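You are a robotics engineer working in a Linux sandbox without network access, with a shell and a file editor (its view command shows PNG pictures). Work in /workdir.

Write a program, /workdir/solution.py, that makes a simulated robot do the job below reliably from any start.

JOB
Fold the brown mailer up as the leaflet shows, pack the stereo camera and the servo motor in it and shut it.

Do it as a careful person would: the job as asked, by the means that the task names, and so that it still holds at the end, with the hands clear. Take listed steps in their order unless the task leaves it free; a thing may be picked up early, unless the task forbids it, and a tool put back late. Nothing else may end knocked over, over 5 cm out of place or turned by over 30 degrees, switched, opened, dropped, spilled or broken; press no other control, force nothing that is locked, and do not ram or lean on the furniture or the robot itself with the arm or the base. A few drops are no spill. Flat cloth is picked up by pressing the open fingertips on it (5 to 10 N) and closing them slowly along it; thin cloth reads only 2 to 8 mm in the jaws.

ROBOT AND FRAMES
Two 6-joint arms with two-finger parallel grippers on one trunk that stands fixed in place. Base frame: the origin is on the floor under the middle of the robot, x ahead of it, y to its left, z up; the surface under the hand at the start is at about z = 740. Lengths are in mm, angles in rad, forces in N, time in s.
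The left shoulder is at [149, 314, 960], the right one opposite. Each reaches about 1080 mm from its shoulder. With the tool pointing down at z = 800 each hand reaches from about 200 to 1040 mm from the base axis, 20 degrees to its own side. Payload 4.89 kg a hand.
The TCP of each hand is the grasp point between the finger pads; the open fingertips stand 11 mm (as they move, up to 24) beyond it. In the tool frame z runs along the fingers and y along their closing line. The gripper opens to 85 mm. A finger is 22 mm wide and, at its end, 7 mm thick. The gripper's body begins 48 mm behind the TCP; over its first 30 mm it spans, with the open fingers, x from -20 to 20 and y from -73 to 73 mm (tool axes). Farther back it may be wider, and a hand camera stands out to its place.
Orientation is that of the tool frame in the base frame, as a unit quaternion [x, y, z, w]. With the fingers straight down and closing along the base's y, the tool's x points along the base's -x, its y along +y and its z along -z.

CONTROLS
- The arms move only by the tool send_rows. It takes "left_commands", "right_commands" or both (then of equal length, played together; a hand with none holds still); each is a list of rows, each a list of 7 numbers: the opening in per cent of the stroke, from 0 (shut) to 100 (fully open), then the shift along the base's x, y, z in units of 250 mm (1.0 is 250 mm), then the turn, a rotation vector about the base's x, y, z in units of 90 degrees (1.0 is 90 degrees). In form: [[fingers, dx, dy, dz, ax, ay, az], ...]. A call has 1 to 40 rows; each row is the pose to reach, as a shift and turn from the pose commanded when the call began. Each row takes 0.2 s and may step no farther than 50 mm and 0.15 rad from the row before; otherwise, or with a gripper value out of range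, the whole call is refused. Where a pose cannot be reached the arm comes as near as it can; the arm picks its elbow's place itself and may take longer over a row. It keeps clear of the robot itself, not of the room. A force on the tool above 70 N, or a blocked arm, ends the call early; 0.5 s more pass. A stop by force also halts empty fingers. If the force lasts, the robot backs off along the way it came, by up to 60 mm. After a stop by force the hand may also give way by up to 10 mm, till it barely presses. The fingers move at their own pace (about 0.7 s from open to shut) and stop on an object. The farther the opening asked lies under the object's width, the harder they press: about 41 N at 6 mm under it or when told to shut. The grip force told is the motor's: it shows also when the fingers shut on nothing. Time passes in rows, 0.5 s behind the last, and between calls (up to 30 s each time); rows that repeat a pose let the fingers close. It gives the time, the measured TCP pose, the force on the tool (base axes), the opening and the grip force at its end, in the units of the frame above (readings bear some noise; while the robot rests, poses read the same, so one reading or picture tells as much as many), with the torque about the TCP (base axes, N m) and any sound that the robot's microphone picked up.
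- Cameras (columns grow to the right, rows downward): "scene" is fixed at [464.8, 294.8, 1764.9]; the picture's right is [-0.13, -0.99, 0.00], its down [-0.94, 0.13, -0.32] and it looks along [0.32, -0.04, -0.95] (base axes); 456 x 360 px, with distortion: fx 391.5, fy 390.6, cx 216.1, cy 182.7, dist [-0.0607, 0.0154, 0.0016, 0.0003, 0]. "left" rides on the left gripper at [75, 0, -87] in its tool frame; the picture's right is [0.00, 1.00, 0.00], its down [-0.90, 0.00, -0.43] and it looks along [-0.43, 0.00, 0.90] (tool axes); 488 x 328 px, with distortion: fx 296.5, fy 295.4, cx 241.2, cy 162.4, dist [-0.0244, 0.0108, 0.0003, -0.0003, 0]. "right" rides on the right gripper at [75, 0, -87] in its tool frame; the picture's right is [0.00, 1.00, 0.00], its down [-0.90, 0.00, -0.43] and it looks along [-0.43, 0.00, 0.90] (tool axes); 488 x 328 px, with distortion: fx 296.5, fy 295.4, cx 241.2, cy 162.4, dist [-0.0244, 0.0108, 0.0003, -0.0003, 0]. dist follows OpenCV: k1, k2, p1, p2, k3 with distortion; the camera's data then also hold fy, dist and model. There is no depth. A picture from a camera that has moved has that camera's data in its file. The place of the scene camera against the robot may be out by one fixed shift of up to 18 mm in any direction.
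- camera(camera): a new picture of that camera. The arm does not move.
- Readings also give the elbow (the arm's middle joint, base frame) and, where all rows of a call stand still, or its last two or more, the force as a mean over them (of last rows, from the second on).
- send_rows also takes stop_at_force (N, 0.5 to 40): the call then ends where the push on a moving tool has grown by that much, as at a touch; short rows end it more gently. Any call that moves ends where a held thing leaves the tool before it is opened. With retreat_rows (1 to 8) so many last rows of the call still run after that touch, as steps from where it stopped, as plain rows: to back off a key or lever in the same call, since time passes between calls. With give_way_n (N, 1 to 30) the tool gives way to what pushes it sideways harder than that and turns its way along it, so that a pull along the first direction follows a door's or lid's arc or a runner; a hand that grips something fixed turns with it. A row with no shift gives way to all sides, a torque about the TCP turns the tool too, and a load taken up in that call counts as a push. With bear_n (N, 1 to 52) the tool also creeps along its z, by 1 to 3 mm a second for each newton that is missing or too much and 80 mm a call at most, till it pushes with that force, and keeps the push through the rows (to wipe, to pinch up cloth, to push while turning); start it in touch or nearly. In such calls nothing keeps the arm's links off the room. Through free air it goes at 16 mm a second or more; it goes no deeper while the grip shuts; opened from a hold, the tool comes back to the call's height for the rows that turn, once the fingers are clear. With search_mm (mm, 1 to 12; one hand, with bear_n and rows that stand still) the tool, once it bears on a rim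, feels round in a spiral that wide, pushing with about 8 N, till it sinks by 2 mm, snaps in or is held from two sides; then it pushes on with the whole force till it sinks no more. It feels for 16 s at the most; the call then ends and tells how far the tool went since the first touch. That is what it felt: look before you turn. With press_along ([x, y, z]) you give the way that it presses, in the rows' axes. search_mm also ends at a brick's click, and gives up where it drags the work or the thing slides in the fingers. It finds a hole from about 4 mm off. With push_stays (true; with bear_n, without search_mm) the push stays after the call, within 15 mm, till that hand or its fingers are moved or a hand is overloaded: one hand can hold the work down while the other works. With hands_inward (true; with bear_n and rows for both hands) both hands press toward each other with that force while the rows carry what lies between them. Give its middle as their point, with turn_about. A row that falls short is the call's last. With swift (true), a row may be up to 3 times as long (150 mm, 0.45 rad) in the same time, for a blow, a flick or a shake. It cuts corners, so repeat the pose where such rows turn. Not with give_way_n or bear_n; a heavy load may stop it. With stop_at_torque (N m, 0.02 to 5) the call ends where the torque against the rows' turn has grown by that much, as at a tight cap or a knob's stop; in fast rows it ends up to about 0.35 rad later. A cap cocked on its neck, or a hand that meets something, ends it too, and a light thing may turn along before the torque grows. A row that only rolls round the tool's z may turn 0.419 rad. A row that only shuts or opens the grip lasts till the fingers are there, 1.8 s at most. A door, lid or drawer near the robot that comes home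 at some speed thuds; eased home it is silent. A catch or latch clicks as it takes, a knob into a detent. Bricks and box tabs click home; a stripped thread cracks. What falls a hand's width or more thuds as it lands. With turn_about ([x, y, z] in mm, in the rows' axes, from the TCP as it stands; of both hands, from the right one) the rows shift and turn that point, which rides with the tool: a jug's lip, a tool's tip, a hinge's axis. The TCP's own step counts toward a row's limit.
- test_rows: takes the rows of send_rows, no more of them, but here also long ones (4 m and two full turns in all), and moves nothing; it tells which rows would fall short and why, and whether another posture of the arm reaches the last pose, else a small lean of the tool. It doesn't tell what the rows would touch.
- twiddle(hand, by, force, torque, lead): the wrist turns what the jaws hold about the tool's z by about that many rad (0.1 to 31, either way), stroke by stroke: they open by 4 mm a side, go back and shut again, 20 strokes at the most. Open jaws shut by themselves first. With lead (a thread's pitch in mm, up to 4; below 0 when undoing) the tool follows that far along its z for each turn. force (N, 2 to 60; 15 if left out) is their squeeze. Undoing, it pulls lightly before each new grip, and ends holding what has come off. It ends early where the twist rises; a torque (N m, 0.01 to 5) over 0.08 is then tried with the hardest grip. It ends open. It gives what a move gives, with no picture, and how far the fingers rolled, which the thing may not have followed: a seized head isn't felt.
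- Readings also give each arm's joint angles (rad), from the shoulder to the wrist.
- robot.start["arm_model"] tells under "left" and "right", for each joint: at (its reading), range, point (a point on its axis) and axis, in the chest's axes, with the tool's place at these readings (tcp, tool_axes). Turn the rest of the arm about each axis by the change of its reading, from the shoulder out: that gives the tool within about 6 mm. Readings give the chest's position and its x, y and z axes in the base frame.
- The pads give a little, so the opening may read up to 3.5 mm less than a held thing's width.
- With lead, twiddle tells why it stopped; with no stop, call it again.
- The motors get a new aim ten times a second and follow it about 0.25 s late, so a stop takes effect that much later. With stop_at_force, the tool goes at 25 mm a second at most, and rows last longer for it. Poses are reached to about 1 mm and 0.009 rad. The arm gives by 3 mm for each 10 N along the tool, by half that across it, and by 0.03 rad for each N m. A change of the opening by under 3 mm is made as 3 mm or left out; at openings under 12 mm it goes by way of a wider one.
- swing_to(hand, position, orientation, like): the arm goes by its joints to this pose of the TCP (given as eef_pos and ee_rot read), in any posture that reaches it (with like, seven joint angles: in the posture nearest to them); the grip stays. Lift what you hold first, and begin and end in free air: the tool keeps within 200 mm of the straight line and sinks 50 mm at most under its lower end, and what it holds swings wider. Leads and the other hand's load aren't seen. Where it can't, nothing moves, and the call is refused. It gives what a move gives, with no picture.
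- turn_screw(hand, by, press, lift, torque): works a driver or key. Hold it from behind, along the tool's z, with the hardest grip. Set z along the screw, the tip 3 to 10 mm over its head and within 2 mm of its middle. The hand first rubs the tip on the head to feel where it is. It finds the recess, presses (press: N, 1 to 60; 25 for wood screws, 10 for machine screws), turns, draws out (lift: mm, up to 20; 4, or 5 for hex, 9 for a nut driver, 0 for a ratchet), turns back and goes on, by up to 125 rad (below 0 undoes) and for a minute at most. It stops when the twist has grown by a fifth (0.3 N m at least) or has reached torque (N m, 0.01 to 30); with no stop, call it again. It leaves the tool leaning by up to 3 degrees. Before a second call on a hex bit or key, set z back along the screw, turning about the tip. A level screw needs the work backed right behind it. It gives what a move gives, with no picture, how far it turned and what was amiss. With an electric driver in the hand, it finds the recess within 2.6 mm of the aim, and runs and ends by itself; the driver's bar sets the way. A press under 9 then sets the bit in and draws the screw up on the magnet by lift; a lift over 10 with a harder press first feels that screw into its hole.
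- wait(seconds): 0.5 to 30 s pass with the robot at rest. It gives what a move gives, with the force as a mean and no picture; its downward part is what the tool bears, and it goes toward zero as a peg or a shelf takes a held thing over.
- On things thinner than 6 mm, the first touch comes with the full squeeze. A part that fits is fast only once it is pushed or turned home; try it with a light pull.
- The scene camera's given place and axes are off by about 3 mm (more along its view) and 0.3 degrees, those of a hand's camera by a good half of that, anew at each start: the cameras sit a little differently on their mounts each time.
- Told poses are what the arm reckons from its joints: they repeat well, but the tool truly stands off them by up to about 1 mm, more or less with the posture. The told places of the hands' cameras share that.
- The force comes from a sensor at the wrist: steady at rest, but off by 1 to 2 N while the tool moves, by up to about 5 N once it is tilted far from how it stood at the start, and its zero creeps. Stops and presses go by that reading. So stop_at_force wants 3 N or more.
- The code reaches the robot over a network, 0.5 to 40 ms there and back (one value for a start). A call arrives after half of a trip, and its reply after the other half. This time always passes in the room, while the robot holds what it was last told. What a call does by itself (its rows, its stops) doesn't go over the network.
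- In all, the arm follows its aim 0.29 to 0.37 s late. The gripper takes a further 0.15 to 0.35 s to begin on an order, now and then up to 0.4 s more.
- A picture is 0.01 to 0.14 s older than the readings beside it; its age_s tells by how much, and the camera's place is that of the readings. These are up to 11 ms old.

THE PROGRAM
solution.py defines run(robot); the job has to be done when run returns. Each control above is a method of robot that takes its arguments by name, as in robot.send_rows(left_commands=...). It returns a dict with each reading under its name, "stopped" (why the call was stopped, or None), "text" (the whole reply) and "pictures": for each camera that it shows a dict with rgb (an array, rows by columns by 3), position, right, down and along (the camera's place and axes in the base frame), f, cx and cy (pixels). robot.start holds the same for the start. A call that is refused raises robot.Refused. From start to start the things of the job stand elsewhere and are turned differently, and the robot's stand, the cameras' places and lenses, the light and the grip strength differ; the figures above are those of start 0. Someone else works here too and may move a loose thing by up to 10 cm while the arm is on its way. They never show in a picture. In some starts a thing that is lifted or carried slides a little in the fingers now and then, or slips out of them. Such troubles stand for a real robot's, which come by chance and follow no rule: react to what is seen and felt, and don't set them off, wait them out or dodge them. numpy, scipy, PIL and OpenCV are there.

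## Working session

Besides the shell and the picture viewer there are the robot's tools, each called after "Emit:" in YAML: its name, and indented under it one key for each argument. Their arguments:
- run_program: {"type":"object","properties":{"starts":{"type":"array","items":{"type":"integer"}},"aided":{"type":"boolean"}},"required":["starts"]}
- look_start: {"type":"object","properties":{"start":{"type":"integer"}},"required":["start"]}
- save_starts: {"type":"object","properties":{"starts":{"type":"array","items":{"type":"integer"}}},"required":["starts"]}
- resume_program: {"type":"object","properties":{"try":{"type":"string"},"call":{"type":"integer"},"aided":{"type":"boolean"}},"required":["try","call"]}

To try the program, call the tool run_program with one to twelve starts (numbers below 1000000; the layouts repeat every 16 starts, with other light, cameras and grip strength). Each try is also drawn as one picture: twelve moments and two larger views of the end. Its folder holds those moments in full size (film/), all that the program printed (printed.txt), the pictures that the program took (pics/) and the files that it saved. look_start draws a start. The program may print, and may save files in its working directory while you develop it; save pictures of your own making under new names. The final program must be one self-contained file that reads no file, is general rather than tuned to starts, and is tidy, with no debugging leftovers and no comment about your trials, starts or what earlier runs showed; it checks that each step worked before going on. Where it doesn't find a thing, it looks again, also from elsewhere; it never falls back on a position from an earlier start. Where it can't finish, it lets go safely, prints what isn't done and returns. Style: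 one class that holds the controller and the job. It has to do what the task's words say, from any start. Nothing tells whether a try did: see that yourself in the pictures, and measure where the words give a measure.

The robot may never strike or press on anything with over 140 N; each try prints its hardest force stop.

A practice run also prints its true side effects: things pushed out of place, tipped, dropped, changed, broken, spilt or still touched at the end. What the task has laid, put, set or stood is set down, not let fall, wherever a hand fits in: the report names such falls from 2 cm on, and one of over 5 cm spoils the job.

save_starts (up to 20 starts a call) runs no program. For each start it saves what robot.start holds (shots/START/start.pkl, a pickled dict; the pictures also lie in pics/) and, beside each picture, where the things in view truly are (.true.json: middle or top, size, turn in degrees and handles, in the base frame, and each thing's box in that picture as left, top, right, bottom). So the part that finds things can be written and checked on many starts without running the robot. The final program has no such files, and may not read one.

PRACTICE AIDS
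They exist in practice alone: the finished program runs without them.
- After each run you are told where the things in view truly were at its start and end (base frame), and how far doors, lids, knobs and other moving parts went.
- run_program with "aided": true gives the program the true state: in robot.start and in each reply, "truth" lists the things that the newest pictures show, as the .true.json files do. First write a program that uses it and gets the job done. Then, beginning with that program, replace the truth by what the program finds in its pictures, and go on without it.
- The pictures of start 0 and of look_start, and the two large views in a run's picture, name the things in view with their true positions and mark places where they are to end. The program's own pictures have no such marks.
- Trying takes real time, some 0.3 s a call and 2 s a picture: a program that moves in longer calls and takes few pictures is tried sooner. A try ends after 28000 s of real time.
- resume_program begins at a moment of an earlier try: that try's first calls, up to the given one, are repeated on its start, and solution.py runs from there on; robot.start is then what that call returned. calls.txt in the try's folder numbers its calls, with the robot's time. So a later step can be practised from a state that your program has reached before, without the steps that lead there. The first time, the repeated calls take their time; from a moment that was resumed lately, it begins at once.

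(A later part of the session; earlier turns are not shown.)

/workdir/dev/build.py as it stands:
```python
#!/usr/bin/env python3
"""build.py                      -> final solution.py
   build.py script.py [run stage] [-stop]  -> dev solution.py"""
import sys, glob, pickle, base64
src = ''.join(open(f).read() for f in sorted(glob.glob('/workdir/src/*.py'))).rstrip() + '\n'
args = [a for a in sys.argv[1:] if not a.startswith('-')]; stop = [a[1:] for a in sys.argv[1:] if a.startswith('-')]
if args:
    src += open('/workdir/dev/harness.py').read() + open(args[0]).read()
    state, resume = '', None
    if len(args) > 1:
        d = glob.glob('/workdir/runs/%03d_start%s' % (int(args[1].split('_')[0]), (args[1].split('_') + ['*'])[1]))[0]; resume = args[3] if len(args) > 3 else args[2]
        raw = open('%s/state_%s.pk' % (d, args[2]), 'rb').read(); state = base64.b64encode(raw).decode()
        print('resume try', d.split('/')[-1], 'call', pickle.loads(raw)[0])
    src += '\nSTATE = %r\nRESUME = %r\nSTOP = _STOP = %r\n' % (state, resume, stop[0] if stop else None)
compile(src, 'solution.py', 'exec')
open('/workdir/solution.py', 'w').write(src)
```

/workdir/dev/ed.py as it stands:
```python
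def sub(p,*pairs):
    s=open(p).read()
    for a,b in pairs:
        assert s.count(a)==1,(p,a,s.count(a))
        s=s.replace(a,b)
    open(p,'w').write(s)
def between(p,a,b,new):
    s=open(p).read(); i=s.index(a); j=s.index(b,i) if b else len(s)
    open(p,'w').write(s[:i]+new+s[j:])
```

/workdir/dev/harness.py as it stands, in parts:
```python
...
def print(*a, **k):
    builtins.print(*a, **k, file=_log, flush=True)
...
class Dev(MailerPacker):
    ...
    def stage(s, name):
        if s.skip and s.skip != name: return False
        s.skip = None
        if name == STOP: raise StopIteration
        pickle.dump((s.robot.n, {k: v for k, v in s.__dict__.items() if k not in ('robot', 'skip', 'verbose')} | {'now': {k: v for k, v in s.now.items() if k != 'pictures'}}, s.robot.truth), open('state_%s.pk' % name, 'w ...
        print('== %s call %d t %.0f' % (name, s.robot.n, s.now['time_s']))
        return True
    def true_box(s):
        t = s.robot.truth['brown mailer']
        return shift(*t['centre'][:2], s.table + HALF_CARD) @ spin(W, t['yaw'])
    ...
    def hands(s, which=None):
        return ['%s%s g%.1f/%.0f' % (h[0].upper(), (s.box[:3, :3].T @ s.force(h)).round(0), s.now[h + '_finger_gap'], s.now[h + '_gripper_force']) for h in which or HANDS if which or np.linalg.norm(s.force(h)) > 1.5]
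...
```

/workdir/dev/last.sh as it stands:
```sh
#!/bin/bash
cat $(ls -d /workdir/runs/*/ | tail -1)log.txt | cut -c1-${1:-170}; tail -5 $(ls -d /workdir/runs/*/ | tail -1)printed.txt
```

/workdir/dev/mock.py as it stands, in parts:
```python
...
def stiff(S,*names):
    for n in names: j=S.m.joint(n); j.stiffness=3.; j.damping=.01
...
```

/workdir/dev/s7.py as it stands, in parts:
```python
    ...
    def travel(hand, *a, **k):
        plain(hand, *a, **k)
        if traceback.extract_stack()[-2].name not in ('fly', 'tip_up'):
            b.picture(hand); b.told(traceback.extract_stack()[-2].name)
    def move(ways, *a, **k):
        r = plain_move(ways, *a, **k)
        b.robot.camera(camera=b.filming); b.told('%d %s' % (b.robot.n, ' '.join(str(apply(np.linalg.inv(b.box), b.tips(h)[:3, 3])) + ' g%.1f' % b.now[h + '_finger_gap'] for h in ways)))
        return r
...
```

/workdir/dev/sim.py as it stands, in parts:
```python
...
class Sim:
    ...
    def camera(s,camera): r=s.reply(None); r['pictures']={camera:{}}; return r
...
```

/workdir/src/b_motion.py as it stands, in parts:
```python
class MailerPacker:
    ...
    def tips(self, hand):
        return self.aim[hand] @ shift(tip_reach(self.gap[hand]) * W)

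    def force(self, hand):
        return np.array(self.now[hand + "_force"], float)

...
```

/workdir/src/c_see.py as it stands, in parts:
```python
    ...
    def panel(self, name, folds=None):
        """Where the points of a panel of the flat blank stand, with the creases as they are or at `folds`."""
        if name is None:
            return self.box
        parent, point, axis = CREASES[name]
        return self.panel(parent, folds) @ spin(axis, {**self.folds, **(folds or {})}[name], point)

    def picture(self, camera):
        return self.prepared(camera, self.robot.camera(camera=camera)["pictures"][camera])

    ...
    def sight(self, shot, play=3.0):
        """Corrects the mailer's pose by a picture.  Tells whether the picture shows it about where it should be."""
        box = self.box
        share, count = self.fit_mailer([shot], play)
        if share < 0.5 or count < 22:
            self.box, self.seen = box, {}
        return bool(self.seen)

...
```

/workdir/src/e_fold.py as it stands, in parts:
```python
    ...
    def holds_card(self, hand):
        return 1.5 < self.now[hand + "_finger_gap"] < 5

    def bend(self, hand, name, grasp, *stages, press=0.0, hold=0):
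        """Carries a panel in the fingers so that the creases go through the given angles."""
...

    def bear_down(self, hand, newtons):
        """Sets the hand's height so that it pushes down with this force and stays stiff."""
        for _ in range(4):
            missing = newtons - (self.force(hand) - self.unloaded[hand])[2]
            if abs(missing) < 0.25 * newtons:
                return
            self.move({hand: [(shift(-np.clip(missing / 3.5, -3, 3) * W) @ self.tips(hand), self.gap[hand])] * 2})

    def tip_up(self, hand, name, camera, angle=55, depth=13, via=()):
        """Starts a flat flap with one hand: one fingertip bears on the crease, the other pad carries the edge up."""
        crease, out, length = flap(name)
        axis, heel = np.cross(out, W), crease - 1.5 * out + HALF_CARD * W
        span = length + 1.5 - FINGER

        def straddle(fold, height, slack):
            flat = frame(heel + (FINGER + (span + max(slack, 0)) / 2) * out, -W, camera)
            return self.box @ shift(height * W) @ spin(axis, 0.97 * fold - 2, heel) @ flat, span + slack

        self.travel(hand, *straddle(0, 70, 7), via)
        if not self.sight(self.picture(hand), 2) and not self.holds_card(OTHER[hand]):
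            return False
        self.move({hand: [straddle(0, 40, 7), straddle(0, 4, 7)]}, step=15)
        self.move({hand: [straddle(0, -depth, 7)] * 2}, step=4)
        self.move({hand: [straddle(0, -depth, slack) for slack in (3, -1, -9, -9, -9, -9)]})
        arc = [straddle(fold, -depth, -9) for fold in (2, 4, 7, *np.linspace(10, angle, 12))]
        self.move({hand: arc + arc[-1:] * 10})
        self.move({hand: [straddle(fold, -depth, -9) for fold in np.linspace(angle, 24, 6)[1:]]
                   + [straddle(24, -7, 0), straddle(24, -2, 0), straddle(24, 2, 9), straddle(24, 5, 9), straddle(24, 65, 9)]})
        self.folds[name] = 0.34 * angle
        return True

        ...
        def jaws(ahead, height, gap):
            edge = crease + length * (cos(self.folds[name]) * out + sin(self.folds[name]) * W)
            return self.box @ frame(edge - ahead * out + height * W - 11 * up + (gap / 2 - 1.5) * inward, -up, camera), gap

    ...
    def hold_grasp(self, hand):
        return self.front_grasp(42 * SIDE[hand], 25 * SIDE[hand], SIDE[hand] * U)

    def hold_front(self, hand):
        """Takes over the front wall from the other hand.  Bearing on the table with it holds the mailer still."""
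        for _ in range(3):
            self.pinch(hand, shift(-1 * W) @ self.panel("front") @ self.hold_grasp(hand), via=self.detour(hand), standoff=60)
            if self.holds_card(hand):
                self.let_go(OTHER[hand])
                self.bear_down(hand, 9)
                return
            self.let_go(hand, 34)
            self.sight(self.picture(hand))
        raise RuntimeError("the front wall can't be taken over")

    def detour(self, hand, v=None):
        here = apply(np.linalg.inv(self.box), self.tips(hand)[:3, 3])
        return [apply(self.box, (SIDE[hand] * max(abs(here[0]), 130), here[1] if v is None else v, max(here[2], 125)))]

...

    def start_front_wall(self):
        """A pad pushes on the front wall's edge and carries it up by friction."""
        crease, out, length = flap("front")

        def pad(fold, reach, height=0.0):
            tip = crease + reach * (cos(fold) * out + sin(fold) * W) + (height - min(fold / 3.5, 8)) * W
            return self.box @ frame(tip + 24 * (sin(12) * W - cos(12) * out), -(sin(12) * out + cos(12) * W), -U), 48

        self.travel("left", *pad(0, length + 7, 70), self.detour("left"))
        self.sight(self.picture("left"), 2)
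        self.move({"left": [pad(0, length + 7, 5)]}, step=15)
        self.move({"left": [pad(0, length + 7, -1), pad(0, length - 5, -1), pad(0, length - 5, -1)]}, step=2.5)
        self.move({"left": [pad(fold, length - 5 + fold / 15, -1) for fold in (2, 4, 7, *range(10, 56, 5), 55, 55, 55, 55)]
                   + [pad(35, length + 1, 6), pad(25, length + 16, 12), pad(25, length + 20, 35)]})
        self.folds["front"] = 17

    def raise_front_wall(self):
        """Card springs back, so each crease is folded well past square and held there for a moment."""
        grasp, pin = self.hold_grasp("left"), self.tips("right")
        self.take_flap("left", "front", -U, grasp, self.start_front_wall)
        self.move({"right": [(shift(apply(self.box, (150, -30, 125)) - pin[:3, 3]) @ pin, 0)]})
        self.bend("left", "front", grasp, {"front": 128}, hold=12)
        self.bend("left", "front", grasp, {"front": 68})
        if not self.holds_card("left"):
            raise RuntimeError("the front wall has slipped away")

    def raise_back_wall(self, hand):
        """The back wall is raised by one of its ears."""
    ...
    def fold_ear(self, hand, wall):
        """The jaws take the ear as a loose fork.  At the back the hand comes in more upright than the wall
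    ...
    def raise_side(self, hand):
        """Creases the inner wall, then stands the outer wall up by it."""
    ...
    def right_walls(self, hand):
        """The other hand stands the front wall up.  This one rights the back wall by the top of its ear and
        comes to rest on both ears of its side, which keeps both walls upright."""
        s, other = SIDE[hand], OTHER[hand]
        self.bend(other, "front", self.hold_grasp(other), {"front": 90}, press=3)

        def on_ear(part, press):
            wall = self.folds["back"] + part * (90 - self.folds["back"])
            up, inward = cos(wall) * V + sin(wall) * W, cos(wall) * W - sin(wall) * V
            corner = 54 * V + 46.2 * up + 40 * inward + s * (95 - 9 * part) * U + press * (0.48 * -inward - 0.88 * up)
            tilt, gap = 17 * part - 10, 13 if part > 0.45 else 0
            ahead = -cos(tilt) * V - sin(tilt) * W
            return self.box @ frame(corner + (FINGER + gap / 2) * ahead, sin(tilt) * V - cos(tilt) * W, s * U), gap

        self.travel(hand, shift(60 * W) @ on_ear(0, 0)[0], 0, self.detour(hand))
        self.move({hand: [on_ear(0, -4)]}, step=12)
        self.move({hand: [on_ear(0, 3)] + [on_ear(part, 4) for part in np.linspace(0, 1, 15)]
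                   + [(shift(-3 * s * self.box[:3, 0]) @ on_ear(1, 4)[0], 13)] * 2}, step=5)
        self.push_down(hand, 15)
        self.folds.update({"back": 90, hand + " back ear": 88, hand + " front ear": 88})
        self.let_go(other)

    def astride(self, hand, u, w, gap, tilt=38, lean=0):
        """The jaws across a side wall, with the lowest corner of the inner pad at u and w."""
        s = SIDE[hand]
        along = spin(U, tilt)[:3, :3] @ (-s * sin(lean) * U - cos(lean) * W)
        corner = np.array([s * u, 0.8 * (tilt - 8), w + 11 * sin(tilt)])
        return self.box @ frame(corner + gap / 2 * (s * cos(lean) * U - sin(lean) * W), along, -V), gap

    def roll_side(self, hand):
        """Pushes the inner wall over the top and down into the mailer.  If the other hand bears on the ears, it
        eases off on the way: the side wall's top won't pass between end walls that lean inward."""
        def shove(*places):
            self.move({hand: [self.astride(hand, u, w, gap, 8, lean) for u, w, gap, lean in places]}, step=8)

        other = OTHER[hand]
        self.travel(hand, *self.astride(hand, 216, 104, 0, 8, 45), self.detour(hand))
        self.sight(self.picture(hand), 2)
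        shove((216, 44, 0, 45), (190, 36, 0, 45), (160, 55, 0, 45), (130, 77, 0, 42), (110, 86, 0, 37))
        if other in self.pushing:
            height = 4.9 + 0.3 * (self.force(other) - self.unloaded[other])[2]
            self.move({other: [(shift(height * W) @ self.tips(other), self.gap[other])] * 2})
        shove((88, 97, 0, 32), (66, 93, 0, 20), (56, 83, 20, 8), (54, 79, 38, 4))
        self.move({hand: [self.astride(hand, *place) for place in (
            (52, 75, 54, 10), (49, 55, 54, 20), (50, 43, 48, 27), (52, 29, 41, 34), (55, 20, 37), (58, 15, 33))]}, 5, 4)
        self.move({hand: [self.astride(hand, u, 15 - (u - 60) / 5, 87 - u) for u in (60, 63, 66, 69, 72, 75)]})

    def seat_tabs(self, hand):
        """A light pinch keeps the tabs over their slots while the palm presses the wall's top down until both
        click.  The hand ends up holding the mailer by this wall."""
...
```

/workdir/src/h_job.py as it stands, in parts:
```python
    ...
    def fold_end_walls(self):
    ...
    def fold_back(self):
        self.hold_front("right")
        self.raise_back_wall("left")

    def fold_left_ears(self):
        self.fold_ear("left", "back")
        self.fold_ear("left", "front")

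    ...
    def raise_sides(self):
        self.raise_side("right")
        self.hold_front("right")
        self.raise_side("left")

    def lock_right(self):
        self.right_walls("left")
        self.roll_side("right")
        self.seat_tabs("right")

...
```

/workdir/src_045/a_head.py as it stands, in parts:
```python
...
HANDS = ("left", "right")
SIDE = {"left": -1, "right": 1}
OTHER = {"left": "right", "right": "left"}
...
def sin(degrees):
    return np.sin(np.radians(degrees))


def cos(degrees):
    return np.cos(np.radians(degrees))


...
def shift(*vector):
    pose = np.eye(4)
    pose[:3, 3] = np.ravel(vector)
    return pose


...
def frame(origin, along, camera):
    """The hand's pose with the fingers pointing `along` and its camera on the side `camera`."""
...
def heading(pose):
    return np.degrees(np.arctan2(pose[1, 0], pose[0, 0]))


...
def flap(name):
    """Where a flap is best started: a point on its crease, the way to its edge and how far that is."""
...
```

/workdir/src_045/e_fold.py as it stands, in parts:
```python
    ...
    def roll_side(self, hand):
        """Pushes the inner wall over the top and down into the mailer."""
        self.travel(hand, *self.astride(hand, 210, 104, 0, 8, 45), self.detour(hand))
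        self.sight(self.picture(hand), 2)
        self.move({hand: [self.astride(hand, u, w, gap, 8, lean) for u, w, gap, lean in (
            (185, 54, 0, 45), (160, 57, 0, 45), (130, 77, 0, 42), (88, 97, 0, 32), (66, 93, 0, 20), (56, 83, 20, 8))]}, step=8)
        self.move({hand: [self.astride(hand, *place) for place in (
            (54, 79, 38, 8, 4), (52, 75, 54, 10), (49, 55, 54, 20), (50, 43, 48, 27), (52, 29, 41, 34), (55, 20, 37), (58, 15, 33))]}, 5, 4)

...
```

View /workdir/pics/m.png

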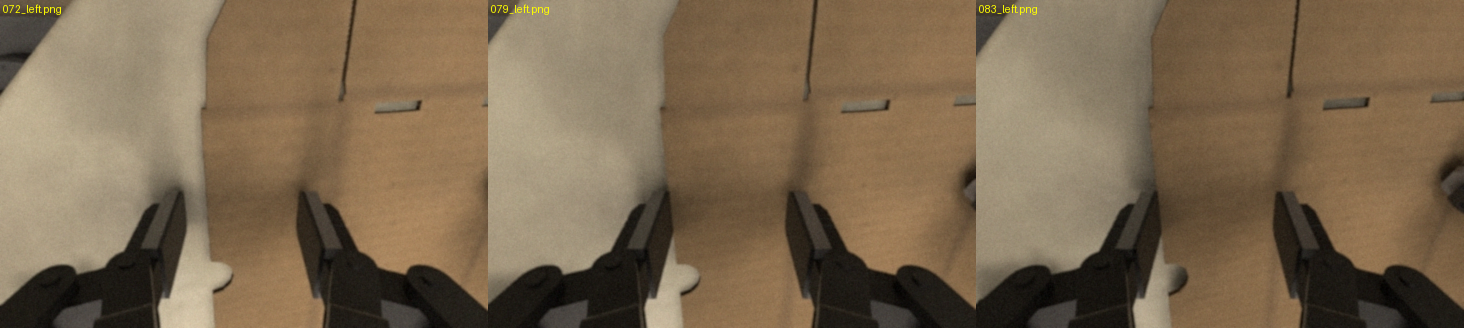

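```bash
cd /workdir && cp -r src src_055 && python3 - <<'EOF'
exec(open('dev/ed.py').read())
p='src/e_fold.py'
between(p,'    def bear_down(self','    def tip_up(self','''    def bear(self, hand, newtons, along=-W):
        """Sets the hand's place so that it pushes with this force and stays stiff."""
        for _ in range(5):
            missing = newtons + (self.force(hand) - self.unloaded[hand]) @ along
            if abs(missing) < 0.25 * newtons:
                return
            self.move({hand: [(shift(np.clip(missing / 3.5, -3, 3) * along) @ self.tips(hand), self.gap[hand])] * 2})

    def steady(self, hand):
        """Card can slide in the jaws.  So the other hand bears down anew, and this one measures the mailer again."""
        s = SIDE[hand]
        if not self.holds_card(OTHER[hand]):
            raise RuntimeError("the front wall has slipped away")
        self.bear(OTHER[hand], 9)
        self.travel(hand, self.box @ frame((s * 115, -35, 190), (-s * sin(25), 0, -cos(25)), -V), self.gap[hand], self.detour(hand))
        shot = self.picture(hand)
        if not (self.sight(shot, 4) or self.sight(shot, 10)):
            raise RuntimeError("the mailer isn't where it was held")

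''')
sub(p,('''                self.bear_down(hand, 9)
''','''                self.bear(hand, 9)
'''),
('''        self.move({"left": [pad(fold, length - 5 + fold / 15, -1) for fold in (2, 4, 7, *range(10, 56, 5), 55, 55, 55, 55)]
''','''        self.bear("left", 11, self.box[:3, 1])
        reach = length - 5 - (self.tips("left") - pad(0, length - 5, -1)[0])[:3, 3] @ self.box[:3, 1]
        self.move({"left": [pad(fold, reach + fold / 15, -1) for fold in (2, 4, 7, *range(10, 56, 5), 55, 55, 55, 55)]
'''),
('''        self.bend(other, "front", self.hold_grasp(other), {"front": 90}, press=3)
''','''        self.bend(other, "front", np.linalg.inv(self.panel("front")) @ self.tips(other), {"front": 90})
'''),
('''        shove((216, 44, 0, 45), (190, 36, 0, 45), (160, 55, 0, 45), (130, 77, 0, 42), (110, 86, 0, 37))
        if other in self.pushing:
            height = 4.9 + 0.3 * (self.force(other) - self.unloaded[other])[2]
            self.move({other: [(shift(height * W) @ self.tips(other), self.gap[other])] * 2})
        shove((88, 97, 0, 32), (66, 93, 0, 20), (56, 83, 20, 8), (54, 79, 38, 4))
''','''        self.move({hand: [self.astride(hand, u, w, gap, 8, lean) for u, w, gap, lean in (
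            (216, 44, 0, 45), (190, 36, 0, 45), (160, 55, 0, 45), (130, 77, 0, 42), (110, 86, 0, 37),
            (88, 97, 0, 32), (66, 93, 0, 20), (56, 83, 20, 8), (54, 79, 38, 4))]}, step=8)
'''),
('''        def shove(*places):
            self.move({hand: [self.astride(hand, u, w, gap, 8, lean) for u, w, gap, lean in places]}, step=8)

''',''),
('''(55, 20, 37), (58, 15, 33))]}, 5, 4)
''','''(55, 20, 37), (58, 15, 33))]}, 5, 4)
        if other in self.pushing:
            height = 5.5 + 0.3 * (self.force(other) - self.unloaded[other])[2]
            self.move({other: [(shift(height * W) @ self.tips(other), self.gap[other])] * 4})
'''))
sub('src/h_job.py',
('''        self.hold_front("right")
        self.raise_back_wall("left")
''','''        self.steady("right")
        self.hold_front("right")
        self.raise_back_wall("left")
'''),
('''        self.fold_ear("left", "back")
''','''        self.steady("left")
        self.fold_ear("left", "back")
'''),
('''        self.raise_side("right")
        self.hold_front("right")
''','''        self.raise_side("right")
        self.steady("right")
        self.hold_front("right")
'''),
('''        self.right_walls("left")
''','''        self.steady("left")
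        self.right_walls("left")
'''))
EOF
cat > dev/s9.py <<'EOF'
def script(b):
    if b.stage('fold_end_walls'):
        b.verbose = True
        b.fold_end_walls()
        b.verbose = False
    if b.stage('fold_back'):
        b.fold_back()
    if b.stage('fold_left_ears'):
        b.steady('left')
EOF
python3 dev/build.py dev/s9.py 55_19 fold_end_walls
```

```text
resume try 055_start19 call 39
```

Emit:
resume_program:
  try: "055_start19"
  call: 39
  aided: true

```text
start 19: the program ran to its end; ended at 212 s after 60 calls; force stops 0; side effects: parts mailer is still touched; picture: runs/060_start19/film.png
truly, at the start (base frame, mm): brown mailer middle [830.0, 400.0, 741.0], turned 104.0 degrees; stereo camera middle [1046.0, 585.0, 750.0], turned -145.0 degrees; brown mailer inside top [826.0, 399.0, 743.0], turned 104.0 degrees; servo motor middle [476.0, 133.0, 749.0], turned -83.0 degrees; brown mailer right lid wing middle [644.0, 455.0, 741.0], turned to 0.0 degrees (shut 90.0, open 0.0); brown mailer left lid wing middle [693.0, 264.0, 741.0], turned to 0.0 degrees (shut 90.0, open 0.0); brown mailer tuck flap middle [594.0, 340.0, 741.0], turned to -0.0 degrees (shut 90.0, open 0.0); stapler arm middle [741.0, -234.0, 781.0], turned to -0.0 degrees (shut 0.0, open 9.0); stapler middle [742.0, -233.0, 756.0], turned -155.0 degrees; brown mailer right back ear middle [723.0, 485.0, 741.0], turned to 0.0 degrees (shut 90.0, open 0.0); brown mailer lid middle [669.0, 359.0, 741.0], turned to -0.0 degrees (shut 90.0, open 0.0); brown mailer left back ear middle [777.0, 275.0, 741.0], turned to 0.0 degrees (shut 90.0, open 0.0)
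truly, at the end (base frame, mm): brown mailer middle [467.0, 96.0, 741.0], turned -89.0 degrees; stereo camera middle [1046.0, 585.0, 750.0], turned -145.0 degrees; brown mailer inside top [471.0, 96.0, 743.0], turned -89.0 degrees; servo motor middle [288.0, 72.0, 749.0], turned -90.0 degrees; brown mailer back wall middle [551.0, 96.0, 741.0], turned to 0.0 degrees (shut 90.0, open 0.0); brown mailer left back ear middle [549.0, 205.0, 742.0], turned to 0.5 degrees (shut 90.0, open 0.0); brown mailer left outer wall middle [466.0, 213.0, 742.0], turned to 0.4 degrees (shut 90.0, open 0.0); brown mailer front wall middle [384.0, 95.0, 742.0], turned to -0.0 degrees (shut 90.0, open 0.0); brown mailer left front ear middle [384.0, 203.0, 742.0], turned to 0.5 degrees (shut 90.0, open 0.0); brown mailer lid middle [633.0, 97.0, 742.0], turned to 0.2 degrees (shut 90.0, open 0.0); brown mailer left wall top middle [466.0, 246.0, 742.0], turned to -0.0 degrees (shut 90.0, open 0.0); brown mailer left lid wing middle [632.0, 196.0, 742.0], turned to 0.5 degrees (shut 90.0, open 0.0); brown mailer right back ear middle [551.0, -12.0, 742.0], turned to 0.5 degrees (shut 90.0, open 0.0); brown mailer left inner wall middle [466.0, 279.0, 742.0], turned to -0.0 degrees (shut 90.0, open 0.0); brown mailer right outer wall middle [469.0, -22.0, 742.0], turned to 0.0 degrees (shut 90.0, open 0.0); brown mailer right lid wing middle [634.0, 4.0, 756.0], turned to 41.6 degrees (shut 90.0, open 0.0)
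truly, parts that move: brown mailer right lid wing turns from 90 (shut) to 0 (open) degrees: 0 at the start, 0 to 41.7 on the way, 41.6 at the end; brown mailer left lid wing turns from 90 (shut) to 0 (open) degrees: 0 at the start, 0 to 0.6 on the way, 0.5 at the end; brown mailer tuck flap turns from 90 (shut) to 0 (open) degrees: -0 at the start, -0 to 0.4 on the way, 0.4 at the end; stapler arm turns from 0 (shut) to 9 (open) degrees: -0 at the start, -0 to -0 on the way, -0 at the end; brown mailer right back ear turns from 90 (shut) to 0 (open) degrees: 0 at the start, 0 to 0.6 on the way, 0.5 at the end; brown mailer lid turns from 90 (shut) to 0 (open) degrees: -0 at the start, -0 to 0.3 on the way, 0.2 at the end; brown mailer left back ear turns from 90 (shut) to 0 (open) degrees: 0 at the start, 0 to 0.6 on the way, 0.5 at the end; brown mailer front wall turns from 90 (shut) to 0 (open) degrees: -0 at the start, -0 to -0 on the way, -0 at the end
```

```bash
cd /workdir && dev/last.sh 150 | sed 's/  */ /g'
```

```text
== fold_end_walls call 39 t 105
 m40 [-397.8 -91.8 348.5] L[1. 0. 1.] g85.2/0
 m41 [ 67.2 60.8 300.5] R[ 0. -1. -0.] g85.2/0
 m43 [ -8.2 -23.5 300.5] R[ 1. 0. -0.] g85.2/0
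 fit44 fold_end_walls r 0.98/432 moved [-2.8 0.4 0.2] err [-0.9 -0.1 -0.3] | [-1.5 -0.9 0.7 0. -0.1 0. ]
 m45 [-42. 42. 71.5] R[ 1. -0. 0.] g0.0/19
 fit46 pin_base r 0.86/72 moved [-0.1 -0.8 -0.2] err [-1. -1. -0.5] |
 m47 [-42. 42. 5.5] R[ 1. -2. 5.] g0.0/20
 m48 [-42. 42. -1.5] R[ 3. -6. 21.] g0.0/14 L[0. 0. 2.] g85.2/0
 m49 [-42. 42. -1.5] R[ 3. -6. 22.] g0.0/14 L[ 0. -0. 2.] g85.2/0
 m50 [-42. -96. 75.] L[1. 0. 1.] g48.4/0 R[ 3. -5. 21.] g0.0/14
 fit51 start_front_wall l 0.98/48 moved [1.9 0.3 0. ] err [ 0.9 -1.7 -0.5] |
 m52 [-42. -96. 10.] L[ 1. -0. 1.] g48.4/0 R[ 2. -5. 21.] g0.0/14
 m53 [-42. -84. 4.] L[ 0. -4. 5.] g49.3/2 R[ 2. -5. 21.] g0.0/14
 m54 [-42. -82. 4.] L[ 1. -4. 7.] g49.6/3 R[ 2. -4. 21.] g0.0/14
 m55 [-42. -80.1 4. ] L[ 1. -4. 6.] g49.3/2 R[ 2. -5. 21.] g0.0/14
 m56 [-42. -78.1 4. ] L[ 0. -4. 6.] g49.3/2 R[ 2. -4. 21.] g0.0/14
 m57 [-42. -76. 4.] L[-0. -4. 8.] g49.3/2 R[ 2. -4. 21.] g0.0/14
 m58 [-42. -73.9 4. ] L[ 1. -3. 6.] g49.3/2 R[ 2. -4. 21.] g0.0/14
 m59 [ -42. -101.7 66. ] L[-0. 0. 0.] g48.4/0 R[ 3. -2. 20.] g0.0/14
 m60 [ -42. -114.7 67.3] L[1. 0. 1.] g40.3/0 R[ 2. -3. 20.] g0.0/15
 fit61 started l 0.86/97 moved [-0.1 -0.2 -0.2] err [ 0.8 -1.8 -0.7] |f0
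 m62 [-42. -96. 75.] L[ 1. -0. 1.] g48.4/0 R[ 2. -3. 20.] g0.0/14
 fit63 start_front_wall l 0.96/51 moved [0.4 0.4 0.2] err [ 1.2 -1.4 -0.6] |
 m64 [-42. -96. 10.] L[0. 1. 1.] g48.4/0 R[ 2. -3. 20.] g0.0/14
 m65 [-42. -84. 4.] L[ 0. -2. 4.] g48.7/2 R[ 2. -2. 20.] g0.0/14
 m66 [-42. -81.5 4. ] L[-0. -4. 6.] g49.3/2 R[ 2. -2. 20.] g0.0/14
 m67 [-42. -79.3 4. ] L[-0. -3. 7.] g49.3/2 R[ 2. -2. 20.] g0.0/14
 m68 [-42. -77. 4.] L[ 0. -3. 6.] g49.3/2 R[ 2. -2. 20.] g0.0/14
 m69 [-42. -74.6 4. ] L[-0. -4. 7.] g49.3/3 R[ 2. -2. 20.] g0.0/14
 m70 [-42. -72.5 4. ] L[ 0. -4. 6.] g49.3/2 R[ 2. -2. 20.] g0.0/14
 m71 [ -42. -101.7 66. ] L[-0. 1. 1.] g48.4/0 R[ 2. -2. 20.] g0.0/14
 m72 [ -42. -114.7 67.3] L[1. 0. 1.] g40.3/0 R[ 2. -2. 20.] g0.0/14
 fit73 started l 0.85/98 moved [-0.5 -0.3 -0.1] err [ 0.8 -1.7 -0.7] |f0
 m74 [-42. -96. 75.] L[ 0. -0. 1.] g48.4/0 R[ 2. -2. 21.] g0.0/14
 fit75 start_front_wall l 0.98/48 moved [0.4 0.3 0. ] err [ 1.2 -1.4 -0.6] |
 m76 [-42. -96. 10.] L[ 1. -0. 2.] g48.4/0 R[ 2. -2. 20.] g0.0/14
 m77 [-42. -84. 4.] L[ 0. -3. 5.] g49.3/1 R[ 2. -2. 20.] g0.0/14
 m78 [-42. -81.6 4. ] L[ 1. -4. 6.] g49.6/2 R[ 1. -2. 20.] g0.0/14
 m79 [-42. -79.6 4. ] L[ 1. -3. 7.] g49.3/2 R[ 2. -2. 20.] g0.0/15
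 m80 [-42. -77.4 4. ] L[-0. -4. 7.] g49.3/2 R[ 2. -2. 20.] g0.0/14
 m81 [-42. -75.2 4. ] L[ 1. -4. 6.] g49.3/2 R[ 2. -2. 20.] g0.0/14
 m82 [-42. -73.1 4. ] L[-0. -2. 5.] g49.3/1 R[ 1. -2. 20.] g0.0/14
 m83 [ -42. -101.7 66. ] L[0. 0. 0.] g48.4/0 R[ 2. -1. 20.] g0.0/14
 m84 [ -42. -114.7 67.3] L[1. 0. 1.] g40.3/0 R[ 1. -2. 20.] g0.0/14
 fit85 started l 0.87/100 moved [-0.4 -0.4 -0. ] err [ 0.8 -1.8 -0.7] |f0
 m86 [-42. -96. 75.] L[1. 0. 1.] g48.4/0 R[ 1. -2. 20.] g0.0/14
 fit87 start_front_wall l 0.98/51 moved [0.7 0.8 0. ] err [ 1.5 -1.1 -0.6] |
 m88 [-42. -96. 10.] L[ 0. -0. 2.] g48.4/0 R[ 1. -2. 21.] g0.0/14
 m89 [-42. -84. 4.] L[ 0. -3. 5.] g49.3/2 R[ 1. -2. 20.] g0.0/14
 m90 [-42. -81.9 4. ] L[ 1. -3. 5.] g49.3/2 R[ 1. -1. 20.] g0.0/14
 m91 [-42. -79.9 4. ] L[-0. -4. 7.] g49.3/2 R[ 1. -1. 20.] g0.0/14
 m92 [-42. -78.1 4. ] L[ 0. -3. 7.] g49.3/2 R[ 2. -1. 20.] g0.0/14
 m93 [-42. -76. 4.] L[ 0. -4. 7.] g49.3/2 R[ 1. -1. 20.] g0.0/14
 m94 [-42. -74. 4.] L[ 1. -4. 6.] g49.3/2 R[ 1. -1. 20.] g0.0/14
 m95 [ -42. -101.7 66. ] L[ 0. -0. 1.] g48.4/0 R[ 1. -1. 20.] g0.0/14
 m96 [ -42. -114.7 67.3] L[ 1. -0. 2.] g40.3/0 R[ 1. -1. 20.] g0.0/14
 fit97 started l 0.86/100 moved [-0.9 -0.5 -0.1] err [ 1.6 -1.6 -0.7] |f0
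FAILED RuntimeError("the front panel won't come up") call 97 fold_end_walls:1292/raise_front_wall:915/take_flap:855
 T fail rw41 | d [-1.6 1.6] 1 z741 tilt0 L[ 1. -0. 2.] g40.3/0 R[ 1. -1. 20.] g0.0/14
```

```bash
cd /workdir && python3 - <<'EOF'
exec(open('dev/ed.py').read())
p='src/e_fold.py'
between(p,'    def start_front_wall(self','    def raise_front_wall(self','''    def start_front_wall(self):
        """A pad slides along the table, pushes on the front wall's edge and carries it up by friction."""
        crease, out, length = flap("front")

        def pad(fold, reach, height, offset=(0, 0, 0)):
            tip = crease + reach * (cos(fold) * out + sin(fold) * W) + (height - min(fold / 3.5, 8)) * W
            return shift(offset) @ self.box @ frame(tip + 24 * (sin(12) * W - cos(12) * out), -(sin(12) * out + cos(12) * W), -U), 48

        self.travel("left", *pad(0, length + 7, 70), self.detour("left"))
        self.sight(self.picture("left"), 2)
        self.move({"left": [pad(0, length + 7, 5)]}, step=15)
        self.move({"left": [pad(0, length + 7, -2.5)] * 2}, step=2.5)
        self.bear("left", 4)
        self.move({"left": [(shift(12 * self.box[:3, 1]) @ self.tips("left"), 48)] * 2}, step=2.5)
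        self.bear("left", 11, self.box[:3, 1])
        felt = (self.tips("left") - pad(0, length - 5, -2)[0])[:3, 3]
        self.move({"left": [pad(fold, length - 5 + fold / 15, -1, felt) for fold in (2, 4, 7, *range(10, 56, 5), 55, 55, 55, 55)]
                   + [pad(35, length + 1, 6), pad(25, length + 16, 12), pad(25, length + 20, 35)]})
        self.folds["front"] = 17

''')
sub(p,('if abs(missing) < 0.25 * newtons:','if abs(missing) < 0.5 + 0.2 * newtons:'))
EOF
python3 dev/build.py dev/s9.py 55_19 fold_end_walls
```

```text
resume try 055_start19 call 39
```

Emit:
resume_program:
  try: "055_start19"
  call: 39
  aided: true

```text
start 19: the program ran to its end; ended at 241 s after 58 calls; force stops 0; side effects: parts mailer front is still touched; picture: runs/061_start19/film.png
truly, at the start (base frame, mm): brown mailer middle [830.0, 400.0, 741.0], turned 104.0 degrees; stereo camera middle [1046.0, 585.0, 750.0], turned -145.0 degrees; brown mailer inside top [826.0, 399.0, 743.0], turned 104.0 degrees; servo motor middle [476.0, 133.0, 749.0], turned -83.0 degrees; brown mailer right lid wing middle [644.0, 455.0, 741.0], turned to 0.0 degrees (shut 90.0, open 0.0); brown mailer left lid wing middle [693.0, 264.0, 741.0], turned to 0.0 degrees (shut 90.0, open 0.0); brown mailer tuck flap middle [594.0, 340.0, 741.0], turned to -0.0 degrees (shut 90.0, open 0.0); stapler arm middle [741.0, -234.0, 781.0], turned to -0.0 degrees (shut 0.0, open 9.0); stapler middle [742.0, -233.0, 756.0], turned -155.0 degrees; brown mailer right back ear middle [723.0, 485.0, 741.0], turned to 0.0 degrees (shut 90.0, open 0.0); brown mailer lid middle [669.0, 359.0, 741.0], turned to -0.0 degrees (shut 90.0, open 0.0); brown mailer left back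 ear middle [777.0, 275.0, 741.0], turned to 0.0 degrees (shut 90.0, open 0.0)
truly, at the end (base frame, mm): brown mailer middle [463.0, 95.0, 742.0], turned -90.0 degrees; stereo camera middle [1046.0, 585.0, 750.0], turned -145.0 degrees; brown mailer inside top [467.0, 95.0, 743.0], turned -90.0 degrees; servo motor middle [288.0, 72.0, 749.0], turned -90.0 degrees; brown mailer front wall middle [398.0, 95.0, 768.0], turned to 67.5 degrees (shut 90.0, open 0.0); brown mailer right front ear middle [399.0, -14.0, 767.0], turned to 0.1 degrees (shut 90.0, open 0.0); brown mailer right outer wall middle [464.0, -23.0, 742.0], turned to 0.3 degrees (shut 90.0, open 0.0); brown mailer right wall top middle [464.0, -56.0, 742.0], turned to -0.0 degrees (shut 90.0, open 0.0); brown mailer back wall middle [536.0, 96.0, 765.0], turned to 51.6 degrees (shut 90.0, open 0.0); brown mailer right back ear middle [535.0, -13.0, 764.0], turned to 0.5 degrees (shut 90.0, open 0.0); brown mailer right inner wall middle [464.0, -88.0, 742.0], turned to -0.0 degrees (shut 90.0, open 0.0); brown mailer left front ear middle [398.0, 204.0, 768.0], turned to 0.4 degrees (shut 90.0, open 0.0); brown mailer left outer wall middle [463.0, 213.0, 742.0], turned to 0.3 degrees (shut 90.0, open 0.0); brown mailer right lid wing middle [579.0, 1.0, 836.0], turned to 33.1 degrees (shut 90.0, open 0.0); brown mailer left lid wing middle [587.0, 195.0, 829.0], turned to 0.5 degrees (shut 90.0, open 0.0); brown mailer lid middle [587.0, 96.0, 828.0], turned to -0.8 degrees (shut 90.0, open 0.0)
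truly, parts that move: brown mailer right lid wing turns from 90 (shut) to 0 (open) degrees: 0 at the start, 0 to 41.7 on the way, 33.1 at the end; brown mailer left lid wing turns from 90 (shut) to 0 (open) degrees: 0 at the start, 0 to 0.6 on the way, 0.5 at the end; brown mailer tuck flap turns from 90 (shut) to 0 (open) degrees: -0 at the start, -0 to 0.4 on the way, 0.4 at the end; stapler arm turns from 0 (shut) to 9 (open) degrees: -0 at the start, -0 to -0 on the way, -0 at the end; brown mailer right back ear turns from 90 (shut) to 0 (open) degrees: 0 at the start, 0 to 0.6 on the way, 0.5 at the end; brown mailer lid turns from 90 (shut) to 0 (open) degrees: -0 at the start, -5.3 to 0.3 on the way, -0.8 at the end; brown mailer left back ear turns from 90 (shut) to 0 (open) degrees: 0 at the start, -1.4 to 54.7 on the way, 17.1 at the end; brown mailer front wall turns from 90 (shut) to 0 (open) degrees: -0 at the start, -0 to 126.1 on the way, 67.5 at the end
```

```bash
cd /workdir && dev/last.sh 150 | sed 's/  */ /g' | tail -n +10 | head -50
```

```text
 m49 [-42. 42. -1.5] R[ 3. -6. 19.] g0.0/14
 m50 [-42. -96. 75.] L[1. 1. 2.] g48.4/0 R[ 3. -6. 22.] g0.0/14
 fit51 start_front_wall l 0.96/48 moved [ 2.3 0.6 -0. ] err [ 1.8 -1.7 -0.6] |
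 m52 [-42. -96. 10.] L[1. 1. 1.] g48.4/0 R[ 3. -6. 22.] g0.0/14
 m53 [-42. -96. 2.5] L[ 0. -0. 5.] g48.4/0 R[ 3. -6. 22.] g0.0/14
 m54 [-42. -84. 2.5] L[ 1. -4. 5.] g49.3/3 R[ 2. -5. 21.] g0.0/14
 m55 [-42. -82.5 2.5] L[ 1. -7. 5.] g49.9/3 R[ 2. -4. 21.] g0.0/14
 m56 [-42. -81.6 2.5] L[ 1. -8. 5.] g49.9/4 R[ 2. -3. 21.] g0.0/14
 m57 [ -42. -101.7 66. ] L[0. 0. 1.] g48.4/0 R[ 1. 6. 20.] g0.0/14
 m58 [ -42. -114.7 67.3] L[-0. 0. 1.] g40.3/0 R[ 0. 6. 20.] g0.0/14
 fit59 started l 0.82/86 moved [-1. 1.4 -0.1] err [ 0.8 -4.3 -0.7] rw47/41 |
 m60 [-42. -54.3 32.7] L[ 2. -4. 0.] g41.2/2 R[ 1. 4. 22.] g0.0/14
 m61 [-42. -69.5 22.1] L[ 0. 10. 1.] g2.8/19 R[ 1. -2. 22.] g0.0/14
 m62 [149.7 -30.2 123.7] R[ 0. -1. 0.] g0.0/14 L[-0. 0. 2.] g3.1/19
 m63 [-42. -37.4 21.3] L[0. 1. 1.] g2.8/20
 m64 [-42. -64.1 25. ] L[1. 1. 1.] g2.8/19
== fold_back call 64 t 166
 fit69 steady r 0.92/145 moved [-1.9 -2.7 -0.3] err [-1. -0.9 -0.1] |
 [74] left hand out of reach, approached as far as the arm can: row 3 (row 3: the arm would meet the robot's body; short by 28.0 mm and 0.0 rad)
 wait 78
 fit80 tip_up l 0.93/52 moved [0.2 0. 0.1] err [-0.8 0.1 0. ] |
 fit87 started l 0.91/124 moved [0.4 0.7 0.2] err [-0.4 1.8 0.2] |
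== fold_left_ears call 94 t 236
 fit97 steady l 0.81/126 moved [ 1. -1.1 0.1] err [0.5 0.7 0.3] |
== end call 97 t 240
```

```bash
cd /workdir && sed -i 's/self.bear("left", 11, self.box/self.bear("left", 10, self.box/' src/e_fold.py && cat > dev/s8.py <<'EOF'
def note(b, hand, tag=''):
    t = {}
    for cam in (hand, OTHER[hand], 'scene'):
        b.robot.camera(camera=cam); t.update(b.robot.seen)
    g = lambda n: t.get('brown mailer ' + n, {}).get('now', np.nan)
    o, p, i = g(hand + ' outer wall'), g(hand + ' wall top'), g(hand + ' inner wall')
    D = np.linalg.inv(b.box) @ b.true_box()
    print('%s %d o%.0f t%.0f i%.0f f%.1f b%.1f' % (tag, b.robot.n, o, p, i, g('front wall'), g('back wall')), 'd', D[:2, 3], '%.0f' % heading(D), *b.hands(HANDS))
def script(b):
    plain = b.move
    def traced(ways, *a, **k):
        r = plain(ways, *a, **k); who = traceback.extract_stack()[-2].name
        if who in ('roll_side', 'seat_tabs', 'push_down'): note(b, side, who[:4])
        return r
    for side in ('right', 'left'):
        if b.stage('lock_' + side):
            b.move = traced
            try: getattr(b, 'lock_' + side)()
            finally: del b.move
EOF
python3 dev/build.py dev/s8.py 55_30 lock_right
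```

```text
resume try 055_start30 call 166
```

Emit:
resume_program:
  try: "055_start30"
  call: 166
  aided: true

```text
start 30: the program ran to its end; ended at 528 s after 74 calls; force stops 0; side effects: none; picture: runs/062_start30/film.png
truly, at the start (base frame, mm): brown mailer middle [763.0, 44.0, 741.0], turned 92.0 degrees; stereo camera middle [1039.0, 103.0, 750.0], turned 1.0 degrees; brown mailer inside top [759.0, 44.0, 743.0], turned 92.0 degrees; servo motor middle [456.0, 145.0, 749.0], turned -113.0 degrees; brown mailer left lid wing middle [600.0, -59.0, 741.0], turned to 0.0 degrees (shut 90.0, open 0.0); mailer leaflet middle [775.0, -271.0, 873.0], turned -180.0 degrees; brown mailer left back ear middle [684.0, -67.0, 741.0], turned to 0.0 degrees (shut 90.0, open 0.0); brown mailer tuck flap middle [519.0, 38.0, 741.0], turned to -0.0 degrees (shut 90.0, open 0.0); brown mailer right inner wall middle [758.0, 227.0, 741.0], turned to 0.0 degrees (shut 90.0, open 0.0); brown mailer lid middle [598.0, 40.0, 741.0], turned to -0.0 degrees (shut 90.0, open 0.0); brown mailer right wall top middle [759.0, 195.0, 741.0], turned to 0.0 degrees (shut 90.0, open 0.0); brown mailer left inner wall middle [768.0, -139.0, 741.0], turned to 0.0 degrees (shut 90.0, open 0.0); brown mailer right back ear middle [678.0, 150.0, 741.0], turned to 0.0 degrees (shut 90.0, open 0.0); brown mailer left wall top middle [767.0, -107.0, 741.0], turned to 0.0 degrees (shut 90.0, open 0.0); brown mailer right lid wing middle [594.0, 138.0, 741.0], turned to 0.0 degrees (shut 90.0, open 0.0); brown mailer right outer wall middle [760.0, 162.0, 741.0], turned to -0.0 degrees (shut 90.0, open 0.0)
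truly, at the end (base frame, mm): brown mailer middle [434.0, 1.0, 741.0], turned -89.0 degrees; stereo camera middle [1039.0, 103.0, 750.0], turned 1.0 degrees; brown mailer inside top [438.0, 1.0, 743.0], turned -89.0 degrees; servo motor middle [255.0, -20.0, 749.0], turned 90.0 degrees; brown mailer left wall top middle [432.0, 86.0, 800.0], turned to 91.9 degrees (shut 90.0, open 0.0); brown mailer right wall top middle [435.0, -84.0, 800.0], turned to 91.4 degrees (shut 90.0, open 0.0); brown mailer left front ear middle [401.0, 85.0, 770.0], turned to 89.5 degrees (shut 90.0, open 0.0); brown mailer right front ear middle [404.0, -85.0, 770.0], turned to 89.5 degrees (shut 90.0, open 0.0); brown mailer left inner wall middle [432.0, 82.0, 771.0], turned to 87.4 degrees (shut 90.0, open 0.0); brown mailer left outer wall middle [432.0, 89.0, 771.0], turned to 89.5 degrees (shut 90.0, open 0.0); brown mailer right inner wall middle [435.0, -81.0, 771.0], turned to 87.9 degrees (shut 90.0, open 0.0); brown mailer right outer wall middle [435.0, -88.0, 771.0], turned to 89.5 degrees (shut 90.0, open 0.0); brown mailer left lid wing middle [489.0, 100.0, 853.0], turned to -1.2 degrees (shut 90.0, open 0.0); brown mailer right lid wing middle [493.0, -97.0, 853.0], turned to -1.4 degrees (shut 90.0, open 0.0); brown mailer front wall middle [379.0, 0.0, 771.0], turned to 89.0 degrees (shut 90.0, open 0.0); brown mailer lid middle [490.0, 2.0, 853.0], turned to -0.7 degrees (shut 90.0, open 0.0)
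truly, parts that move: brown mailer left lid wing turns from 90 (shut) to 0 (open) degrees: 0 at the start, -1.2 to 0.8 on the way, -1.2 at the end; brown mailer left back ear turns from 90 (shut) to 0 (open) degrees: 0 at the start, 0 to 93.8 on the way, 89.5 at the end; brown mailer tuck flap turns from 90 (shut) to 0 (open) degrees: -0 at the start, -0 to -0 on the way, -0 at the end; brown mailer right inner wall turns from 90 (shut) to 0 (open) degrees: 0 at the start, 0 to 141 on the way, 87.9 at the end; brown mailer lid turns from 90 (shut) to 0 (open) degrees: -0 at the start, -5.9 to -0 on the way, -0.7 at the end; brown mailer right wall top turns from 90 (shut) to 0 (open) degrees: 0 at the start, -1.1 to 92.9 on the way, 91.4 at the end; brown mailer left inner wall turns from 90 (shut) to 0 (open) degrees: 0 at the start, 0 to 139 on the way, 87.4 at the end; brown mailer right back ear turns from 90 (shut) to 0 (open) degrees: 0 at the start, 0 to 89.9 on the way, 89.5 at the end
```

```bash
cd /workdir && dev/last.sh 170 | sed 's/  */ /g'; python3 dev/build.py dev/s8.py 46_4 lock_right -lock_left
```

```text
== lock_right call 166 t 434
 fit169 steady l 0.76/131 moved [0. 0.3 0.5] err [ 1.9 0.4 -0.4] |lbe75 lfe75 rbe75 rfe74
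push 177 o39 t-1 inan f88.1 b92.1 d [-0.9 -0.4] 0 L[-1. -3. 13.] g12.8/0 R[1. 1. 5.] g3.5/34
 fit181 roll_side r 0.67/138 moved [0.6 0.3 0.3] err [ 1.5 -0.2 -0.1] l-1/-5 |
roll 185 o85 t10 i67 fnan bnan d [-1.5 0.2] 0 L[-1. -2. 13.] g12.8/0 R[-0. 0. 2.] g38.0/0
roll 189 o90 t9 i141 fnan b91.7 d [-1.4 1.2] 1 L[-1. -1. 14.] g12.8/0 R[-1. 0. 2.] g33.1/1
roll 193 o90 t10 i140 fnan b86.4 d [-0.4 2.2] 0 L[-1. 0. -0.] g12.8/0 R[ 0. -0. 1.] g33.1/1
roll 197 o90 t49 i125 fnan b85.1 d [-2.4 1.2] 1 L[-1. 0. -1.] g12.8/0 R[-0. 1. -1.] g13.3/9
seat 201 o90 t57 i122 fnan bnan d [-0.4 1.2] 1 L[-1. 1. -0.] g12.8/0 R[-2. -0. 2.] g9.3/38
 [202] heard: click, click
seat 205 o90 t93 i86 fnan b86.5 d [-0.4 1.2] 1 L[-1. -0. -1.] g12.8/0 R[ 1. 1. -1.] g21.2/0
seat 209 o90 t93 i88 fnan b86.6 d [-1.4 2.2] 0 L[-0. 0. -1.] g12.8/0 R[1. 2. 2.] g9.6/39
== lock_left call 209 t 488
 fit212 roll_side l 0.76/184 moved [-1.4 2.5 0. ] err [ 0.1 0.3 -0. ] |
roll 216 o88 t12 i61 fnan b86.8 d [-0.1 -0.3] 0 L[-0. -0. 2.] g38.0/1 R[1. 1. 4.] g9.6/38
roll 220 o90 t9 i139 f86.8 b87.0 d [-0. 0.7] 0 L[ 1. -1. 11.] g33.1/1 R[-0. 1. 6.] g9.6/39
roll 224 o90 t49 i124 f86.9 b87.1 d [1. 0.7] 0 L[-2. -0. 7.] g13.3/6 R[ 2. -1. 11.] g9.6/39
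seat 228 o90 t59 i121 fnan b87.2 d [1. 0.7] 0 L[4. 1. 3.] g9.3/35 R[ 1. -0. 10.] g9.6/39
 [229] heard: click, click
seat 232 o90 t93 inan f88.7 b88.6 d [-0.1 -0.3] 0 L[ 1. -0. -1.] g20.9/0 R[ 0. -1. 7.] g9.6/39
seat 236 o90 t93 inan f88.8 b88.7 d [-0.1 -0.3] 0 L[ 1. -0. 4.] g9.6/39 R[-0. 1. 7.] g9.6/39
== end call 240 t 528
resume try 046_start4 call 163
```

Emit:
resume_program:
  try: "046_start4"
  call: 163
  aided: true

```text
start 4: the program ran to its end; ended at 465 s after 43 calls; force stops 0; side effects: parts mailer left front ear is still touched; parts mailer right side is still touched; parts mailer right inner is still touched; picture: runs/063_start4/film.png
truly, at the start (base frame, mm): brown mailer middle [715.0, 139.0, 741.0], turned 159.0 degrees; stereo camera middle [1025.0, 136.0, 750.0], turned 119.0 degrees; brown mailer inside top [713.0, 135.0, 743.0], turned 159.0 degrees; servo motor middle [448.0, 20.0, 749.0], turned -177.0 degrees; brown mailer right front ear middle [643.0, 255.0, 741.0], turned to -0.0 degrees (shut 90.0, open 0.0); brown mailer front wall middle [745.0, 216.0, 741.0], turned to 0.0 degrees (shut 90.0, open 0.0); brown mailer tuck flap middle [626.0, -88.0, 741.0], turned to -0.0 degrees (shut 90.0, open 0.0); mailer leaflet middle [775.0, -251.0, 873.0], turned -179.0 degrees; brown mailer right outer wall middle [605.0, 182.0, 741.0], turned to -0.0 degrees (shut 90.0, open 0.0); brown mailer right wall top middle [574.0, 194.0, 741.0], turned to 0.0 degrees (shut 90.0, open 0.0); brown mailer right lid wing middle [562.0, 20.0, 741.0], turned to 0.0 degrees (shut 90.0, open 0.0); brown mailer lid middle [654.0, -15.0, 741.0], turned to -0.0 degrees (shut 90.0, open 0.0); brown mailer right inner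 wall middle [544.0, 206.0, 741.0], turned to 0.0 degrees (shut 90.0, open 0.0); brown mailer left front ear middle [846.0, 176.0, 741.0], turned to -0.0 degrees (shut 90.0, open 0.0); brown mailer left lid wing middle [746.0, -51.0, 741.0], turned to 0.0 degrees (shut 90.0, open 0.0); brown mailer right back ear middle [584.0, 102.0, 741.0], turned to 0.0 degrees (shut 90.0, open 0.0)
truly, at the end (base frame, mm): brown mailer middle [418.0, 13.0, 742.0], turned -90.0 degrees; stereo camera middle [1025.0, 136.0, 750.0], turned 119.0 degrees; brown mailer inside top [422.0, 13.0, 743.0], turned -90.0 degrees; servo motor middle [240.0, -9.0, 749.0], turned 90.0 degrees; brown mailer right outer wall middle [418.0, -75.0, 771.0], turned to 89.8 degrees (shut 90.0, open 0.0); brown mailer right inner wall middle [418.0, -68.0, 771.0], turned to 87.5 degrees (shut 90.0, open 0.0); brown mailer right wall top middle [418.0, -72.0, 800.0], turned to 93.0 degrees (shut 90.0, open 0.0); brown mailer right front ear middle [386.0, -72.0, 771.0], turned to 89.5 degrees (shut 90.0, open 0.0); brown mailer left front ear middle [385.0, 102.0, 771.0], turned to 81.0 degrees (shut 90.0, open 0.0); brown mailer left back ear middle [450.0, 102.0, 771.0], turned to 81.0 degrees (shut 90.0, open 0.0); brown mailer left outer wall middle [418.0, 125.0, 760.0], turned to 38.4 degrees (shut 90.0, open 0.0); brown mailer left wall top middle [417.0, 151.0, 781.0], turned to 0.3 degrees (shut 90.0, open 0.0); brown mailer left inner wall middle [417.0, 166.0, 809.0], turned to 25.7 degrees (shut 90.0, open 0.0); brown mailer left lid wing middle [479.0, 112.0, 853.0], turned to -0.1 degrees (shut 90.0, open 0.0); brown mailer right lid wing middle [480.0, -85.0, 853.0], turned to -1.4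 degrees (shut 90.0, open 0.0); brown mailer back wall middle [474.0, 14.0, 771.0], turned to 86.8 degrees (shut 90.0, open 0.0)
truly, parts that move: brown mailer right front ear turns from 90 (shut) to 0 (open) degrees: -0 at the start, -0 to 90 on the way, 89.5 at the end; brown mailer front wall turns from 90 (shut) to 0 (open) degrees: 0 at the start, 0 to 90.7 on the way, 90.7 at the end; brown mailer tuck flap turns from 90 (shut) to 0 (open) degrees: -0 at the start, -0 to -0 on the way, -0 at the end; brown mailer right outer wall turns from 90 (shut) to 0 (open) degrees: -0 at the start, -0 to 90.5 on the way, 89.8 at the end; brown mailer right wall top turns from 90 (shut) to 0 (open) degrees: 0 at the start, -0.5 to 93.1 on the way, 93 at the end; brown mailer right lid wing turns from 90 (shut) to 0 (open) degrees: 0 at the start, -4.1 to 0 on the way, -1.4 at the end; brown mailer lid turns from 90 (shut) to 0 (open) degrees: -0 at the start, -5.6 to -0 on the way, -5.5 at the end; brown mailer right inner wall turns from 90 (shut) to 0 (open) degrees: 0 at the start, 0 to 140.9 on the way, 87.5 at the end
```

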